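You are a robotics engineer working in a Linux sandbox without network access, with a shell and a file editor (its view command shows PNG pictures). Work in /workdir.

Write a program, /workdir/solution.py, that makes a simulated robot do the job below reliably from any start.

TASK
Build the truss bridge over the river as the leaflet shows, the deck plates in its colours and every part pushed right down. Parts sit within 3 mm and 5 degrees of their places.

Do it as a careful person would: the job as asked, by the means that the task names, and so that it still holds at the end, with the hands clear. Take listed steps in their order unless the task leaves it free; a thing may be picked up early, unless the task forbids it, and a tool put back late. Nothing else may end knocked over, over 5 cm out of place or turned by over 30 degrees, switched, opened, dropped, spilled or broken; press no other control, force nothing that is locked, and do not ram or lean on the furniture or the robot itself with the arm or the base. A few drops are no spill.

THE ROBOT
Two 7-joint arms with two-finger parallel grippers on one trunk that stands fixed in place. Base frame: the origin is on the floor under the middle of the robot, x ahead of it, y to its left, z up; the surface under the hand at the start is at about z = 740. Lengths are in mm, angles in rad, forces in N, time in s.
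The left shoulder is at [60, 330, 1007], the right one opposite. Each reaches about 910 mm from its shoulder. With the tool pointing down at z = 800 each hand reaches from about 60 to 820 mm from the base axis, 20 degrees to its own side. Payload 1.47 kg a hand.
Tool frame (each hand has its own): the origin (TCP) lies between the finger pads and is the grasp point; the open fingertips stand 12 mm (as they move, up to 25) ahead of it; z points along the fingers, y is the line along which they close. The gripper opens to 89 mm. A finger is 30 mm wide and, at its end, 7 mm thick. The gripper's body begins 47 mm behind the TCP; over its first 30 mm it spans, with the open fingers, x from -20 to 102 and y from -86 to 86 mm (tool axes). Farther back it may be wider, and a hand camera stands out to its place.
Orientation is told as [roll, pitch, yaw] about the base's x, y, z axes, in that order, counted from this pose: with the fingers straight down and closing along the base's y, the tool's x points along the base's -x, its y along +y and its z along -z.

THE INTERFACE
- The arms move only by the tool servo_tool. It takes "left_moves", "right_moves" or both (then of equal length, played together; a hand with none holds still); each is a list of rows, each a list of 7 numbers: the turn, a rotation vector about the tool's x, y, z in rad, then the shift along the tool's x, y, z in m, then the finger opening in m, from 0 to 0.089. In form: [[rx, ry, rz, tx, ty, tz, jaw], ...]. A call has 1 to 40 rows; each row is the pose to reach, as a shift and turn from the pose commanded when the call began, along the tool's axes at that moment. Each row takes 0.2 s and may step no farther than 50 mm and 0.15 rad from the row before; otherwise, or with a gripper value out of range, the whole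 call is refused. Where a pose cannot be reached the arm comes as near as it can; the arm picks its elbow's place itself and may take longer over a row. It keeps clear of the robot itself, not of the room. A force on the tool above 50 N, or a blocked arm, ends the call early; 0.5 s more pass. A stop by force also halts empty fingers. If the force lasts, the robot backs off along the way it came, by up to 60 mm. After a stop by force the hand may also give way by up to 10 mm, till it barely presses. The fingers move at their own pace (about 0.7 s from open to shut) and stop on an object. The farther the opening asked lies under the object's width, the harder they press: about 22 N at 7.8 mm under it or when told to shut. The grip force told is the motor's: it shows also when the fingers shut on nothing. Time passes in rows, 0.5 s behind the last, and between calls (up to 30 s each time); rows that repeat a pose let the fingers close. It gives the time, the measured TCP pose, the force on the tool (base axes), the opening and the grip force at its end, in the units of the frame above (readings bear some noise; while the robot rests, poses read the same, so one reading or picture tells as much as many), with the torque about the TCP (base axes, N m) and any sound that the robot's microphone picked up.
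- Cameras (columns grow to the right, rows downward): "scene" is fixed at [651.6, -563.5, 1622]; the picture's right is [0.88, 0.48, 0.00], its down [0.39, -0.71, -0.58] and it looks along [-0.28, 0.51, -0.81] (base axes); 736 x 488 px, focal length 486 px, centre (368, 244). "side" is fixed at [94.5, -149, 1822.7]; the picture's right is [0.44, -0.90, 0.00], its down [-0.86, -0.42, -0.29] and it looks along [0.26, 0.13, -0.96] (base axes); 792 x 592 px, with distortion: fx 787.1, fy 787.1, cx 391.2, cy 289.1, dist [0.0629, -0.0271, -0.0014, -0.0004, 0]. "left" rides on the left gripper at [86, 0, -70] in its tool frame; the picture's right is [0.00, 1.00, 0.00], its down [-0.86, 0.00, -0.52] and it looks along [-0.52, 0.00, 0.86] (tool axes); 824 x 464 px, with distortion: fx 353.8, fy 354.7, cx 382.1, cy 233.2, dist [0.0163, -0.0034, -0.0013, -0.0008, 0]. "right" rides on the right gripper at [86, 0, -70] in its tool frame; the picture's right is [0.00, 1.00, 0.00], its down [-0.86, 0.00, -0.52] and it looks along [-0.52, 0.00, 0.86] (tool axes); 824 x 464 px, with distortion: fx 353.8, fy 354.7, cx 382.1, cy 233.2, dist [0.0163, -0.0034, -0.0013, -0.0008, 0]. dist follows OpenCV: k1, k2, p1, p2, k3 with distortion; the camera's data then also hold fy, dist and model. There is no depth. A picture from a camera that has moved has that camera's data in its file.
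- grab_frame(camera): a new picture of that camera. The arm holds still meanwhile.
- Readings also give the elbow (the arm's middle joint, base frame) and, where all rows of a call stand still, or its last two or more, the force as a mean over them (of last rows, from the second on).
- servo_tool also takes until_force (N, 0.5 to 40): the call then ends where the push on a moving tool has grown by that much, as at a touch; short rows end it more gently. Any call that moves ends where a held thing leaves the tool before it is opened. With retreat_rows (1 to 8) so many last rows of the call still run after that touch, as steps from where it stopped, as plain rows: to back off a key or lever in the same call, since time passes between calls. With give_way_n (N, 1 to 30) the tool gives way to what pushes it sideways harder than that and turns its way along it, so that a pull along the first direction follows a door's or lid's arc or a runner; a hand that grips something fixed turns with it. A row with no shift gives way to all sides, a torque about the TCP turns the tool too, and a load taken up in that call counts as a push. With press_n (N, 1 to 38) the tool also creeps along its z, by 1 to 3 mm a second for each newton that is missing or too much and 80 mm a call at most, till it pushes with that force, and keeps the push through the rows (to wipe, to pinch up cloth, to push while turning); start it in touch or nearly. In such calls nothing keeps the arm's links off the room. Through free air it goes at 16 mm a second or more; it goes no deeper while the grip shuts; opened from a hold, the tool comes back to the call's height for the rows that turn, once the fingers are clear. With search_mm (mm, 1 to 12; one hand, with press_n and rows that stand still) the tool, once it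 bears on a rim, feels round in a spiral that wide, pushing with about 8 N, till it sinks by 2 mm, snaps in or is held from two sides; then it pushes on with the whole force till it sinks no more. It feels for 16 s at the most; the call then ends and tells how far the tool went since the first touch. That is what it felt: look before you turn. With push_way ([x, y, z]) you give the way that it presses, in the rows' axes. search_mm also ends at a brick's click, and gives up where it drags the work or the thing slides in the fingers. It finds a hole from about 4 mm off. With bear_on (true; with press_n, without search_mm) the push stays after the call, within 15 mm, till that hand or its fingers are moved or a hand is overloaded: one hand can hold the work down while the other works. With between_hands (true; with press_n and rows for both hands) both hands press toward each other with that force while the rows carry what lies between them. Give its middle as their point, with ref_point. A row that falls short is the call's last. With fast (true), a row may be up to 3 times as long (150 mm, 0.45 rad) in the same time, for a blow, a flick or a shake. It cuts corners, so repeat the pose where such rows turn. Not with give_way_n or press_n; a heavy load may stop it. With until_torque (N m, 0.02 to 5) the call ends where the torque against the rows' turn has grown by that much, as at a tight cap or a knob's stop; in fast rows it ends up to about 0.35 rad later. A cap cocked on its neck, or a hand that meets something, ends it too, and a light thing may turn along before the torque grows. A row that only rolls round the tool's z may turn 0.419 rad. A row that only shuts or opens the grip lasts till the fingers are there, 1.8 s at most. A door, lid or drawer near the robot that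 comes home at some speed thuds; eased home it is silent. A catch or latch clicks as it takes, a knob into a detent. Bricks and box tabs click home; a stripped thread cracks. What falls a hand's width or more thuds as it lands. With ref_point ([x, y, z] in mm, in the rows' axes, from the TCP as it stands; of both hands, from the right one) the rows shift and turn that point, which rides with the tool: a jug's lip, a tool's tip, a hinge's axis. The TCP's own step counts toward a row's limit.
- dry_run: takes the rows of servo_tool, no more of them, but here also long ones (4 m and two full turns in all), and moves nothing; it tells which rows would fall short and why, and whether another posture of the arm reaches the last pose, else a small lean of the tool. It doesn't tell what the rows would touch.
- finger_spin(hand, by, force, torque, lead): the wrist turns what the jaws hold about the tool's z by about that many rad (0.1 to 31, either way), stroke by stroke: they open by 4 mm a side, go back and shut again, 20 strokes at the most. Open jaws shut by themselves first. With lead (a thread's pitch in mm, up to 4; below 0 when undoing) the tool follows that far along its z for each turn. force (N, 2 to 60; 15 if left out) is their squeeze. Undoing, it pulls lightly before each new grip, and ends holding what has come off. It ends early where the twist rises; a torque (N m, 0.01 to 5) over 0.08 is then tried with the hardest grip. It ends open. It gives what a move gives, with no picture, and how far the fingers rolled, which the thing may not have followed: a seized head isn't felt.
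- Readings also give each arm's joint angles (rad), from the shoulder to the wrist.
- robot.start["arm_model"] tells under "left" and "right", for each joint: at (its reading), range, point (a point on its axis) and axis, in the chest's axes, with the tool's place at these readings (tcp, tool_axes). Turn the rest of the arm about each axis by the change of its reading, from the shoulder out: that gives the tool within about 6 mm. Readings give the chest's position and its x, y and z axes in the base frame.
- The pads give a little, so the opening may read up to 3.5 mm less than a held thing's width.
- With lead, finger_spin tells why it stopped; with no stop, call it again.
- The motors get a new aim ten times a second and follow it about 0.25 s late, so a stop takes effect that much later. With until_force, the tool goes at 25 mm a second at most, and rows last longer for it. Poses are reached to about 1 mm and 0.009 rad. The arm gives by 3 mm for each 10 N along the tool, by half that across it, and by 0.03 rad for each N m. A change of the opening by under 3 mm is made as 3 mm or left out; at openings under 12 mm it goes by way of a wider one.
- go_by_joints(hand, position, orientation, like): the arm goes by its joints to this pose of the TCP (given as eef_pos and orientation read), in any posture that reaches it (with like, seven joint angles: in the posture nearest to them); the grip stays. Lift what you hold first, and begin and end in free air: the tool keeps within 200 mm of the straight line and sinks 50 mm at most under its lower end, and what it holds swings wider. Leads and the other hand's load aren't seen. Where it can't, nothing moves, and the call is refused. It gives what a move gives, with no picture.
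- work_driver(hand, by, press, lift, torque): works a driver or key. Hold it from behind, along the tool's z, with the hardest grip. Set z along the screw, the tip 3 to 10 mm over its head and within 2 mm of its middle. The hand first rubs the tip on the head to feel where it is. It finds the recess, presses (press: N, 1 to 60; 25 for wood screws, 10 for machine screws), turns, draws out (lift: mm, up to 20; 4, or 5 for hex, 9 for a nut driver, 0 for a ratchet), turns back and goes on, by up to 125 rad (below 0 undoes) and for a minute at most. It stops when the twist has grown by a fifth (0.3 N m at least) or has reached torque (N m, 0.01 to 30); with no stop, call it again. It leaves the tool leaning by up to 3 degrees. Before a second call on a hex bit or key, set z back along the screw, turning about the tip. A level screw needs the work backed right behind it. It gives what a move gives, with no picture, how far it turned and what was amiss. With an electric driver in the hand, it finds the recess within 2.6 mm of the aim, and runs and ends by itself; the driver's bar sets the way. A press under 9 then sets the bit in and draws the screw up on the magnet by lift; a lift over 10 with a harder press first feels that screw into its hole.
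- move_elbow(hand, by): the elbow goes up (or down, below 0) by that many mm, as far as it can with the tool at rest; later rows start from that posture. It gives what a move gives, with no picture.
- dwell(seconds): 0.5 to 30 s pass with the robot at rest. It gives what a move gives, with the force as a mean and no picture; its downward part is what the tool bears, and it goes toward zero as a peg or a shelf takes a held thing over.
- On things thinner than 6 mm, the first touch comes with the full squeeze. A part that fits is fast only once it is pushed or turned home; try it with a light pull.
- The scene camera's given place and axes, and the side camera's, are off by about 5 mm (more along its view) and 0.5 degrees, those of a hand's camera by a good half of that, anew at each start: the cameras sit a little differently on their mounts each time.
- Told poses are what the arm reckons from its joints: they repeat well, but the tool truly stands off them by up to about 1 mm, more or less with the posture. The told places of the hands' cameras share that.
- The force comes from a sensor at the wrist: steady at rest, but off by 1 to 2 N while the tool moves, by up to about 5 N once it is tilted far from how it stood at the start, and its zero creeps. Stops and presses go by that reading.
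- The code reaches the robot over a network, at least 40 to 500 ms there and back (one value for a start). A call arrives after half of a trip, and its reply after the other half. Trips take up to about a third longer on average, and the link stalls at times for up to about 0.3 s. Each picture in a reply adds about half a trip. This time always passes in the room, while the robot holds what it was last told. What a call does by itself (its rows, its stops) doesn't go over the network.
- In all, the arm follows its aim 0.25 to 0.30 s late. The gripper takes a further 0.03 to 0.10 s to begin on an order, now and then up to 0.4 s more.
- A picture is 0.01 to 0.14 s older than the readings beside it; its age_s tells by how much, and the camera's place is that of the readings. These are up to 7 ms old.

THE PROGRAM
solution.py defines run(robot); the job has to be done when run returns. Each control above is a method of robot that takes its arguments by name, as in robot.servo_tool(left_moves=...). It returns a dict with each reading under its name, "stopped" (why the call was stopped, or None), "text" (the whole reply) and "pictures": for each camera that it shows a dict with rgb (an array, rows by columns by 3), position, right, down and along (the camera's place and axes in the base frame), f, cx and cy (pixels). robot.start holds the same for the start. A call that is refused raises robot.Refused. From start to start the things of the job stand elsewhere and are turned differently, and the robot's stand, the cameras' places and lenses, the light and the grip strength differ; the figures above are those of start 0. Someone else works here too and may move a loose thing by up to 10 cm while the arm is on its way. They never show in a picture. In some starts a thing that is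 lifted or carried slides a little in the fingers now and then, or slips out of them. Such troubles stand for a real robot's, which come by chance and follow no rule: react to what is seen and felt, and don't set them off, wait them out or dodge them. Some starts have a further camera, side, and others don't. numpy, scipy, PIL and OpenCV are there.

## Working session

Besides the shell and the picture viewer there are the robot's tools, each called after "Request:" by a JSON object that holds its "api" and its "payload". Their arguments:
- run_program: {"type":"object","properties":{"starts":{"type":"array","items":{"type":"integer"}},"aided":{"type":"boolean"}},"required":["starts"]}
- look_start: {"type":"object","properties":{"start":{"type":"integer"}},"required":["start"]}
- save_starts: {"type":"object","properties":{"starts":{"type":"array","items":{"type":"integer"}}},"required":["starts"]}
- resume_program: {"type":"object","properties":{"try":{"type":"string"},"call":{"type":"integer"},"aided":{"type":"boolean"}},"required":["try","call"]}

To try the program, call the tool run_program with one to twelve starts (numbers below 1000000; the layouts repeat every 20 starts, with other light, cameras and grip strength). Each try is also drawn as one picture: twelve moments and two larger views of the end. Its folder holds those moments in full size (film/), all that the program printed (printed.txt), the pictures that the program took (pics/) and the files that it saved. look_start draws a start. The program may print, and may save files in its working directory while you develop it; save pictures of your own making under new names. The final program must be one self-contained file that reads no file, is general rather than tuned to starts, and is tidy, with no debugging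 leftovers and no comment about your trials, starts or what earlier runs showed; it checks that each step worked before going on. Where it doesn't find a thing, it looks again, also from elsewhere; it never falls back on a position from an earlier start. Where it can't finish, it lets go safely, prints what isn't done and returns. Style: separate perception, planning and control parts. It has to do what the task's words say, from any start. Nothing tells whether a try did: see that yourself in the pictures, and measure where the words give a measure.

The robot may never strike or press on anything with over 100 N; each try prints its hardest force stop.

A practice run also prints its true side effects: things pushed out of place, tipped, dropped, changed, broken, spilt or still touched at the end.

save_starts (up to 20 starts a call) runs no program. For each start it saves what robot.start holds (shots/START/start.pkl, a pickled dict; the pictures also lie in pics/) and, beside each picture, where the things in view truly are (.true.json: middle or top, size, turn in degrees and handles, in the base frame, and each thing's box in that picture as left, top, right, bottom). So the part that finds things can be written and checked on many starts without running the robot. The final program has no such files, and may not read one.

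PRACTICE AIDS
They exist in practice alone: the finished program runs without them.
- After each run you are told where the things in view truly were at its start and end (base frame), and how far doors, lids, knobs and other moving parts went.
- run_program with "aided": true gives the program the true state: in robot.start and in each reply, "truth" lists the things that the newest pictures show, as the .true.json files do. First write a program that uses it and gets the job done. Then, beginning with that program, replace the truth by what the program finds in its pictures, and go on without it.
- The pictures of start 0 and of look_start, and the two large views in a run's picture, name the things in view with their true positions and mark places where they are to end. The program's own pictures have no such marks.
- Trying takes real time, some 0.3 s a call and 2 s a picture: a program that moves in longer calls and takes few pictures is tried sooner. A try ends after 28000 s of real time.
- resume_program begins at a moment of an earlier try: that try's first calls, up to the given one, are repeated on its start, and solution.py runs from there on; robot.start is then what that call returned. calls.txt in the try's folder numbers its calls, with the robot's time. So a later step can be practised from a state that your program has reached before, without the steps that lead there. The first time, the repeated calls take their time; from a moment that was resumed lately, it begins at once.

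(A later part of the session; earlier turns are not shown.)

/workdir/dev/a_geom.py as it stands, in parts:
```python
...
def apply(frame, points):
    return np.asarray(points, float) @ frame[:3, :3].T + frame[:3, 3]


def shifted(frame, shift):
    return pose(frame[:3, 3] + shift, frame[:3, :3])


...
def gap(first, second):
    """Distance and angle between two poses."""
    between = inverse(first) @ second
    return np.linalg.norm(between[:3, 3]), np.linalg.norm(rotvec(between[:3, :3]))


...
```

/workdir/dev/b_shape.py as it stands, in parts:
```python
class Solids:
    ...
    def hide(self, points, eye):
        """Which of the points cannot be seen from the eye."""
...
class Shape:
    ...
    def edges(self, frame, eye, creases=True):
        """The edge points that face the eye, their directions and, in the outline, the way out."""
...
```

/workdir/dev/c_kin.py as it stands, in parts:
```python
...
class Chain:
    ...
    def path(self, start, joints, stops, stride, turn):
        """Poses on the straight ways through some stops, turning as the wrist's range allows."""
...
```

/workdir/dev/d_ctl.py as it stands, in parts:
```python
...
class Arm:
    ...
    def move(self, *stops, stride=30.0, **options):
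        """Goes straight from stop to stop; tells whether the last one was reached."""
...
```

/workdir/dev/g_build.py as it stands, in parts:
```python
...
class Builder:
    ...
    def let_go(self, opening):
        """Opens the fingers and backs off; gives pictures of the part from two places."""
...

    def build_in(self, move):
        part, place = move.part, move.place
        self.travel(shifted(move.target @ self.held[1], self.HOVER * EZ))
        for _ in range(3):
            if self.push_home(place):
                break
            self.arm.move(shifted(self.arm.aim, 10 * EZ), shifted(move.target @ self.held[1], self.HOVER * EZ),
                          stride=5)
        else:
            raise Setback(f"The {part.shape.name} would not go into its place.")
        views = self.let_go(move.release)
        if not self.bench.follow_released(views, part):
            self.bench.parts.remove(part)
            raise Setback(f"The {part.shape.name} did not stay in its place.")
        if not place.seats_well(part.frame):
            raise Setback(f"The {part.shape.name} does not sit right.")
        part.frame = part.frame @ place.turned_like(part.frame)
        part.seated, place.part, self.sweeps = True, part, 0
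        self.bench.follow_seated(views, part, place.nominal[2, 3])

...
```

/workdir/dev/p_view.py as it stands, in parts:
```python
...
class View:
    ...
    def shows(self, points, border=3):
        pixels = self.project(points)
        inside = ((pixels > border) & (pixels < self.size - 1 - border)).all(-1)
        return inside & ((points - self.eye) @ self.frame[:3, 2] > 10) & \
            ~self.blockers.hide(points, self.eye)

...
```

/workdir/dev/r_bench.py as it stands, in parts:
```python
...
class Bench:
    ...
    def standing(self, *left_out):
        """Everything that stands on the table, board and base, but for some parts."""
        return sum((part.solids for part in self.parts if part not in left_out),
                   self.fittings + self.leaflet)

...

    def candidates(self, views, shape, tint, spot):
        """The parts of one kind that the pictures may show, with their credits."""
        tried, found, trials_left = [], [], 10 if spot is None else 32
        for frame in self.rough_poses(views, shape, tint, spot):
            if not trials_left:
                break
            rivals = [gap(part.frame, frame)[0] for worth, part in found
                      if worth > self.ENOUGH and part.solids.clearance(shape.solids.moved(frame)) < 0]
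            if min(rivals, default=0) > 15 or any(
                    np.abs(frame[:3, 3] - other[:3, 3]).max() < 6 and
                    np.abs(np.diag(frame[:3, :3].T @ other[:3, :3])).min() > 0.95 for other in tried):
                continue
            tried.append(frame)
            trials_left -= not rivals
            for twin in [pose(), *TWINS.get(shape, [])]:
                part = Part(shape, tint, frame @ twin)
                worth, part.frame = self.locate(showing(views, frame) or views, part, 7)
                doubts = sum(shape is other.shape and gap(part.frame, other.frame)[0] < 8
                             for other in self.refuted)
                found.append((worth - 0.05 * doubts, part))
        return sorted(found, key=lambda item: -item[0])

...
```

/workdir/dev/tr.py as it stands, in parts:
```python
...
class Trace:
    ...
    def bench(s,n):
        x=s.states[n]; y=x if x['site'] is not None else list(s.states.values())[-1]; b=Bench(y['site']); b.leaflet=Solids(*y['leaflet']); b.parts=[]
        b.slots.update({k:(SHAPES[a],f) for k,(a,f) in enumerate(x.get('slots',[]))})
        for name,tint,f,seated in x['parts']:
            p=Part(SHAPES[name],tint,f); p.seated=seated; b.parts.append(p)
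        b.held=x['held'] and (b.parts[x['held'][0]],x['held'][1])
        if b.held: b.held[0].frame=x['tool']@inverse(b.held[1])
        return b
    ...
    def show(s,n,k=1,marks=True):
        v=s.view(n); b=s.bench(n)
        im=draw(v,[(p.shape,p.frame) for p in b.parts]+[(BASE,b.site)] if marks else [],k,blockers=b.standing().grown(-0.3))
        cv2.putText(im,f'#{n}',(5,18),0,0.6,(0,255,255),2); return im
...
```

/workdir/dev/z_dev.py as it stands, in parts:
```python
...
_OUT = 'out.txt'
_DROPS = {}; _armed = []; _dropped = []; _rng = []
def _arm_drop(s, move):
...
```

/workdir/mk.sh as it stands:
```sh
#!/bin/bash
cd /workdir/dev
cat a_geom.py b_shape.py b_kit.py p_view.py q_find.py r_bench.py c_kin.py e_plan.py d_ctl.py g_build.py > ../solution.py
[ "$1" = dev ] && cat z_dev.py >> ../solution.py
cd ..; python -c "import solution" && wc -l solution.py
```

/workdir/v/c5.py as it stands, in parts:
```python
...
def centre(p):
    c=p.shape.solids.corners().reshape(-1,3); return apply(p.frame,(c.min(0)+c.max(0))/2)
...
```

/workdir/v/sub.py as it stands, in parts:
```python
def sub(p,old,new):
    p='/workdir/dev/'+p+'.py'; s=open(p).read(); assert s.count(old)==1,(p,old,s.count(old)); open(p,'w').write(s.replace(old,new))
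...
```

```bash
cd /workdir && export OMP_NUM_THREADS=1 OPENBLAS_NUM_THREADS=1; cat v/sub.py; cat > v/ed3.py <<'EOF'
import sys; sys.path.insert(0,'v')
from sub import *
sub('dev/r_bench.py','''    def candidates(self, views, shape, tint, spot):
''','''    def exposure(self, views, part):
        """The share of a part's edges that the two clearest of some views show."""
        others, shares = self.standing(part), [0, 0]
        for view in views:
            points = part.shape.edges(part.frame, view.eye)[0]
            shares.append((view.shows(points) & ~others.hide(points, view.eye)).mean())
        return np.mean(sorted(shares)[-2:])

    def candidates(self, views, shape, tint, spot):
''')
sub('dev/r_bench.py','''                doubts = sum(shape is other.shape and gap(part.frame, other.frame)[0] < 8
                             for other in self.refuted)
                found.append((worth - 0.05 * doubts, part))
''','''                worth -= 0.05 * sum(shape is other.shape and gap(part.frame, other.frame)[0] < 8
                                    for other in self.refuted)
                if spot is not None:
                    worth -= 0.8 * max(0, 0.8 - self.exposure(views, part))
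                found.append((worth, part))
''')
sub('dev/g_build.py','''    def build_in(self, move):
''','''    def centre(self, place):
        """Pressing pushes the bridge outward as far as its play allows; this takes it back."""
        drift = apply(self.bench.site, place.nominal[:3, 3]) - self.held[0].frame[:3, 3]
        self.arm.move(shifted(self.arm.aim, np.clip(drift, -1.5, 1.5) * [1, 1, 0]))

    def build_in(self, move):
''')
sub('dev/g_build.py','''        views = self.let_go(move.release)
        if not self.bench.follow_released''','''        self.centre(place)
        views = self.let_go(move.release)
        if not self.bench.follow_released''')
EOF
python v/ed3.py; cat dev/c_kin.py; cat v/t8.py
```

```text
def sub(p,old,new):
    p='/workdir/dev/'+p+'.py'; s=open(p).read(); assert s.count(old)==1,(p,old,s.count(old)); open(p,'w').write(s.replace(old,new))
def between(p,a,b,new):
    p='/workdir/dev/'+p+'.py'; s=open(p).read(); assert s.count(a)==1,(p,a,s.count(a)); i=s.index(a); j=s.index(b,i+1) if b else len(s); open(p,'w').write(s[:i]+new+s[j:])


# ----------------------------------------------------------------------------
# Planning: the arms' kinematics
# ----------------------------------------------------------------------------

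class Chain:
    """Kinematics of one arm. Postures are sought with the elbow upright."""

    LEVER = 200.0
    MARGINS = np.array([[0.1, 0.1, 0.1, 0.75, 0.1, 0.1, 0.15], [0.1, 0.1, 0.1, 0.03, 0.1, 0.1, 0.15]])

    def __init__(self, model, chest):
        self.zero = np.array(model["at"])
        self.limits = np.array(model["range"])
        self.points = apply(chest, model["point"])
        self.axes = unit(model["axis"]) @ chest[:3, :3].T
        axes = Rotation.from_matrix(np.array(model["tool_axes"]).T).as_matrix()
        self.tool = chest @ pose(model["tcp"], axes)
        self.shoulder = self.points[0]
        self.side = np.sign(self.shoulder[1])

    def forward(self, joints):
        """The tool's pose, with a point on each joint's axis and the axes."""
        turn, shift, points, axes = np.eye(3), np.zeros(3), [], []
        for point, axis, angle in zip(self.points, self.axes, joints - self.zero):
            points.append(turn @ point + shift)
            axes.append(turn @ axis)
            turn = turn @ rot(axis * angle)
            shift = points[-1] - turn @ point
        return pose(shift, turn) @ self.tool, np.array(points), np.array(axes)

    def follow(self, tool, joints):
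        """The posture nearest to the given one that reaches a pose, or None."""
        joints = np.array(joints, float)
        for _ in range(25):
            reached, points, axes = self.forward(joints)
            error = np.r_[tool[:3, 3] - reached[:3, 3],
                          self.LEVER * rotvec(tool[:3, :3] @ reached[:3, :3].T)]
            if np.linalg.norm(error) < 0.5:
                return joints
            jacobian = np.vstack([np.cross(axes, reached[:3, 3] - points).T, self.LEVER * axes.T])
            damping = np.diag([50, 50, 5e4, 50, 50, 50, 50])
            step = np.linalg.solve(jacobian.T @ jacobian + damping, jacobian.T @ error)
            joints += step / max(1.0, np.abs(step).max() / 0.4)
        return None

    def posture(self, tool):
        """Joint angles for a pose, or None where it is out of reach."""
        yaw, lean = yaw_and_lean(tool[:3, :3])
        wrist = tool[:3, 3] - 200 * tool[:3, 2]
        bearing = np.arctan2(*(wrist - self.shoulder)[1::-1])
        joints = np.array([-self.side * bearing, 0.2, 0, 2.1, 0, 0.85,
                           self.side * wrap(yaw - bearing - np.pi)])
        steps = 1 + int(np.linalg.norm(lean) / 0.5)
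        for share in np.arange(1, steps + 1) / steps:
            axes = rot(lean * share) @ tool_axes(yaw)
            joints = self.follow(pose(wrist + 200 * axes[:, 2], axes), joints)
            if joints is None:
                return None
        joints[6] = wrap(joints[6])
        return joints

    def leeway(self, joints):
        """How far the nearest joint stands from the end of its range, less a margin."""
        return min((joints - self.limits[:, 0] - self.MARGINS[0]).min(),
                   (self.limits[:, 1] - joints - self.MARGINS[1]).min())

    def reaches(self, tool):
        joints = self.posture(tool)
        return joints is not None and self.limits[3, 0] + 0.6 < joints[3] < self.limits[3, 1]

    def forearm(self, joints):
        _, points, _ = self.forward(joints)
        reach = points[5] - points[3]
        return Solids(pose(points[3] + reach / 2, align(EZ, unit(reach))),
                      (55, 55, np.linalg.norm(reach) / 2 + 55))

    def bearing(self, position):
        return np.arctan2(position[1] - self.shoulder[1], position[0] - self.shoulder[0])

    def wrist_turn(self, tool, near):
        """The tool's yaw from the middle of the wrist's range, wound as near as may be to `near`."""
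        yaw = yaw_and_lean(tool[:3, :3])[0]
        return near + wrap(yaw - self.bearing(tool[:3, 3]) - np.pi - near)

    def between(self, ends, turns, count):
        """Poses at even steps from one pose to another, with the wrist's turn at each given."""
        leans = [yaw_and_lean(tool[:3, :3])[1] for tool in ends]
        poses = [ends[0]]
        for share in np.arange(1, count + 1) / count:
            position, wound, lean = (first * (1 - share) + last * share for first, last in
                                     ([tool[:3, 3] for tool in ends], turns, leans))
            poses.append(pose(position, rot(lean) @ tool_axes(wound + self.bearing(position) + np.pi)))
        return poses

    def path(self, start, joints, stops, stride, turn):
        """Poses on the straight ways through some stops, turning as the wrist's range allows."""
        poses, wound = [start], self.wrist_turn(start, self.side * joints[6])
        for stop in stops:
            distance, angle = gap(poses[-1], stop)
            if distance < 0.01 and angle < 1e-4:
                continue
            posture = self.posture(stop) if angle > 0.2 or distance > 150 else None
            turns = wound, self.wrist_turn(stop, wound if posture is None else self.side * posture[6])
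            count = int(np.ceil(max(distance / stride, abs(turns[1] - turns[0]) / turn / 2, 1)))
            while True:
                leg = self.between((poses[-1], stop), turns, count)
                widest = max(gap(a, b)[1] for a, b in zip(leg, leg[1:]))
                if widest <= turn:
                    break
                count = int(count * widest / turn) + 1
            poses, wound = poses + leg[1:] + leg[-1:] * (stop is not stops[-1]), turns[1]
        return poses[1:] or [start]
# offline planner test on the true layouts
import sys,time,json; sys.path.insert(0,'dev'); sys.path.insert(0,'.')
from data import *
use(globals(),'a_geom','b_shape','b_kit','p_view','q_find','r_bench','c_kin','e_plan')
def world(s):
    S=pickle.load(open(f'shots/{s}/start.pkl','rb')); seen={}
    ch={h:Chain(S['arm_model'][h],pose(S['chest position'],np.array(S['chest axes']).T)) for h in HANDS}
    for f in glob.glob(f'shots/{s}/pics/*.true.json'):
        T=json.load(open(f)); T=T if isinstance(T,list) else T.get('things',T)
        for t in T: seen[t['name'],tuple(t['centre'])]=t
    T=list(seen.values()); B=pose([t for t in T if t['name']=='river base'][0]['centre'],rot(-EZ*np.pi/2))
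    b=Bench(B); b.parts=[]; lf=pickle.load(open('v/leaflets.pkl','rb')).get(s); b.leaflet=b.LEAFLET.moved(pose([*lf['centre'][:2],740],rot(EZ*np.radians(lf['yaw'])))@pose([0,-96.5,0]) if lf else B@pose((0,203,-18)))
    for t in T:
        if t['name'] not in NAME or t['name']=='river base': continue
        sh=globals()[NAME[t['name']]]; f=true_pose(t)
        if sh is TRUSS: f[2,3]+=37.5
        if t['tilt']>60: f=f@pose(axes=rot(EX*np.pi/2))
        elif t['tilt']>3:
            sl=b.slope(sh,f)
            if np.linalg.norm(sl)>0.01: f[:3,:3]=rot(unit(sl)*np.radians(t['tilt']))@f[:3,:3]
            f[2,3]-=min(0,sh.solids.moved(f).clearance(b.grounds))
        b.parts.append(Part(sh,'wood',f))
    for side in(1,-1):
        for p,c in zip(sorted([p for p in b.parts if p.shape is PLATE],key=lambda p:side*p.frame[1,3])[:3],PLATE_TINTS): p.tint=c
    return b,ch
if __name__=='__main__':
  for s in range(int(sys.argv[1]),20,int(sys.argv[2])):
    b,ch=world(s); P=Planner(b,ch); out=[]; t0=time.time(); tr=0
    for step in building_steps(Part(BASE,None,b.site),['red','yellow','blue','blue','yellow','red']):
        for place in step:
            part=min([p for p in b.loose() if p.shape is place.shape and p.tint==place.tint],key=lambda p:gap(p.frame,place.goal())[0])
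            txt=''
            for k in range(5):
                m=P.plan(part,place)
                if isinstance(m,Drag): txt+=' DRAG%s %s'%(m.shift,m.pick[:3,2]); part.frame=shifted(part.frame,m.shift); continue
                if m is None: txt+=' NONE@%s'%apply(inverse(b.site),part.frame[:3,3]).round(); part.frame=place.goal(); break
                e=m.target@m.grasp.hold; t1=time.time()
                load=gripper(m.grasp.width)+part.shape.solids.moved(inverse(m.grasp.hold))
                r=P.route(m.hand,shifted(m.pick,30*EZ),ch[m.hand].posture(m.pick),shifted(e,30*EZ),load,b.obstacles(part),50); tr+=time.time()-t1
                lean=lambda T:round(np.degrees(np.arccos(-T[2,2])))
                if k or not m.place or lean(e)>3 or r is None or m.grasp.cost>2.2 or m.jaw-m.grasp.width<10: txt+=' [%s %d>%d w%.0f+%.0f c%.1f %s]'%(m.hand[0],lean(m.pick),lean(e),m.grasp.width,m.jaw-m.grasp.width,m.grasp.cost,'NOROUTE' if r is None else '')
                part.frame=m.target
                if m.place: break
            part.frame=place.goal(); part.seated=True; place.part=part
            if txt: out.append(part.shape.name+txt)
    print(s,'%.0fs/%.0fs'%(time.time()-t0,tr),'; '.join(out),flush=True)Traceback (most recent call last):
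  File "/workdir/v/ed3.py", line 3, in <module>
    sub('dev/r_bench.py','''    def candidates(self, views, shape, tint, spot):
    ~~~^^^^^^^^^^^^^^^^^^^^^^^^^^^^^^^^^^^^^^^^^^^^^^^^^^^^^^^^^^^^^^^^^^^^^^^^
    ''','''    def exposure(self, views, part):
    ^^^^^^^^^^^^^^^^^^^^^^^^^^^^^^^^^^^^^^^^^^^
    ...<7 lines>...
        def candidates(self, views, shape, tint, spot):
        ^^^^^^^^^^^^^^^^^^^^^^^^^^^^^^^^^^^^^^^^^^^^^^^
    ''')
    ^^^^
  File "/workdir/v/sub.py", line 2, in sub
    p='/workdir/dev/'+p+'.py'; s=open(p).read(); assert s.count(old)==1,(p,old,s.count(old)); open(p,'w').write(s.replace(old,new))
                                 ~~~~^^^
FileNotFoundError: [Errno 2] No such file or directory: '/workdir/dev/dev/r_bench.py.py'
```

```bash
cd /workdir && export OMP_NUM_THREADS=1 OPENBLAS_NUM_THREADS=1; sed -i "s#'dev/\(\w*\)\.py'#'\1'#" v/ed3.py && python v/ed3.py && ./mk.sh dev && (timeout 560 python v/t8.py 0 2 > v/o0.txt 2>&1 & timeout 560 python v/t8.py 1 2 > v/o1.txt 2>&1; wait; cat v/o0.txt v/o1.txt | sort -n | cut -c1-330)
```

```text
2163 solution.py
0 5s/2s girder [l 0>0 w46+9 c1.2 ]; plate [r 9>15 w50+18 c2.7 ]; tie [l 15>15 w12+18 c1.4 ]; tie [r 0>0 w12+18 c3.7 ]
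1 4s/2s girder [l 0>0 w46+9 c1.2 ]; tie [l 0>0 w12+9 c0.7 ]
2 4s/2s girder [l 0>0 w46+9 c1.2 ]; tie [r 15>15 w12+9 c3.0 ] [r 0>0 w12+18 c0.7 ]
3 6s/2s girder [r 0>0 w46+9 c1.2 ]; plate [r 6>15 w42+18 c3.0 ] [r 0>0 w50+18 c1.2 ]; tie [l 0>0 w12+9 c1.9 ]; tie [r 15>15 w12+9 c1.4 ]
4 4s/2s girder [l 0>0 w46+9 c1.2 ]; plate [r 15>15 w50+18 c3.2 ]; tie [l 0>0 w12+9 c2.1 ] [l 0>0 w12+18 c0.7 ]; tie [r 15>15 w12+18 c1.4 ]
5 2s/2s girder [l 25>0 w46+18 c2.3 ]; tie [l 0>0 w12+9 c1.9 ]; tie [r 15>15 w12+18 c2.3 ]
6 7s/2s pier [l 30>60 w49+18 c3.0 ] [l 45>45 w32+18 c2.1 ]; pier [r 45>45 w40+18 c4.2 ] [r 60>30 w32+18 c2.6 ]; girder [r 0>0 w46+9 c1.2 ]; tie [l 30>30 w12+18 c3.8 ] [l 0>0 w12+18 c0.7 ]
7 4s/2s pier [r 45>45 w40+18 c5.2 ] [r 60>30 w32+18 c2.6 ]; girder [l 0>0 w46+9 c1.2 ]
8 5s/2s girder [r 0>0 w46+9 c1.2 ]; plate [r 0>0 w42+18 c2.0 ] [r 0>0 w50+18 c1.2 ]; tie [r 15>15 w12+9 c3.2 ]; tie [l 0>0 w12+18 c3.7 ]
9 6s/2s pier [l 30>60 w49+18 c3.7 ] [l 30>60 w32+18 c1.6 ] [l 0>0 w32+18 c0.5 ]; girder [l 0>0 w46+9 c1.2 ]
10 4s/2s girder [r 0>0 w46+9 c1.2 ]; tie [l 15>15 w12+9 c3.6 ] [l 0>0 w12+18 c0.7 ]; tie [r 15>15 w12+18 c1.4 ]
11 13s/2s girder [l 0>0 w46+9 c1.2 ]; plate DRAG[ 0. 45.  0.] [ 0.6  -0.45 -0.66] [l 15>15 w50+18 c2.5 ]
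12 2s/2s girder [l 0>0 w46+9 c1.2 ]; tie [l 0>0 w12+9 c0.7 ]
13 2s/2s 
14 120s/2s tie [l 0>0 w16+18 c2.3 ] [l 30>60 w16+18 c3.7 ] [l 60>30 w12+18 c4.7 ] [l 0>0 w12+18 c0.7 ]
15 4s/2s pier [r 60>30 w40+18 c4.2 ] [r 60>30 w32+18 c2.6 ]; girder [l 0>0 w46+9 c1.2 ]; tie [r 45>30 w12+18 c2.4 ]
16 8s/2s plate [l 15>15 w50+18 c2.5 ]; plate [l 0>0 w50+9 c1.2 ]; tie [r 0>0 w16+9 c3.7 ] [r 45>45 w16+18 c4.3 ] [r 45>45 w12+18 c3.5 ] [r 0>0 w12+18 c0.7 ]
17 3s/2s girder [l 0>0 w46+9 c1.2 ]; tie [r 0>0 w12+9 c0.7 ]
18 3s/2s girder [l 0>0 w46+9 c1.2 ]; tie [l 15>15 w12+18 c1.4 ]
19 6s/2s pier [l 0>0 w49+18 c2.3 ] [l 60>30 w49+18 c4.3 ] [l 60>30 w32+18 c2.6 ]; girder [l 0>0 w46+9 c1.2 ]
```

```bash
cd /workdir && sed -i 's/^_DROPS = {};/_DROPS = dict(pier=0.1, girder=0.15, plate=0.06, truss=0.45, tie=0.35);/' dev/z_dev.py && ./mk.sh dev && cp -r dev dev_bak8
```

```text
2163 solution.py
```

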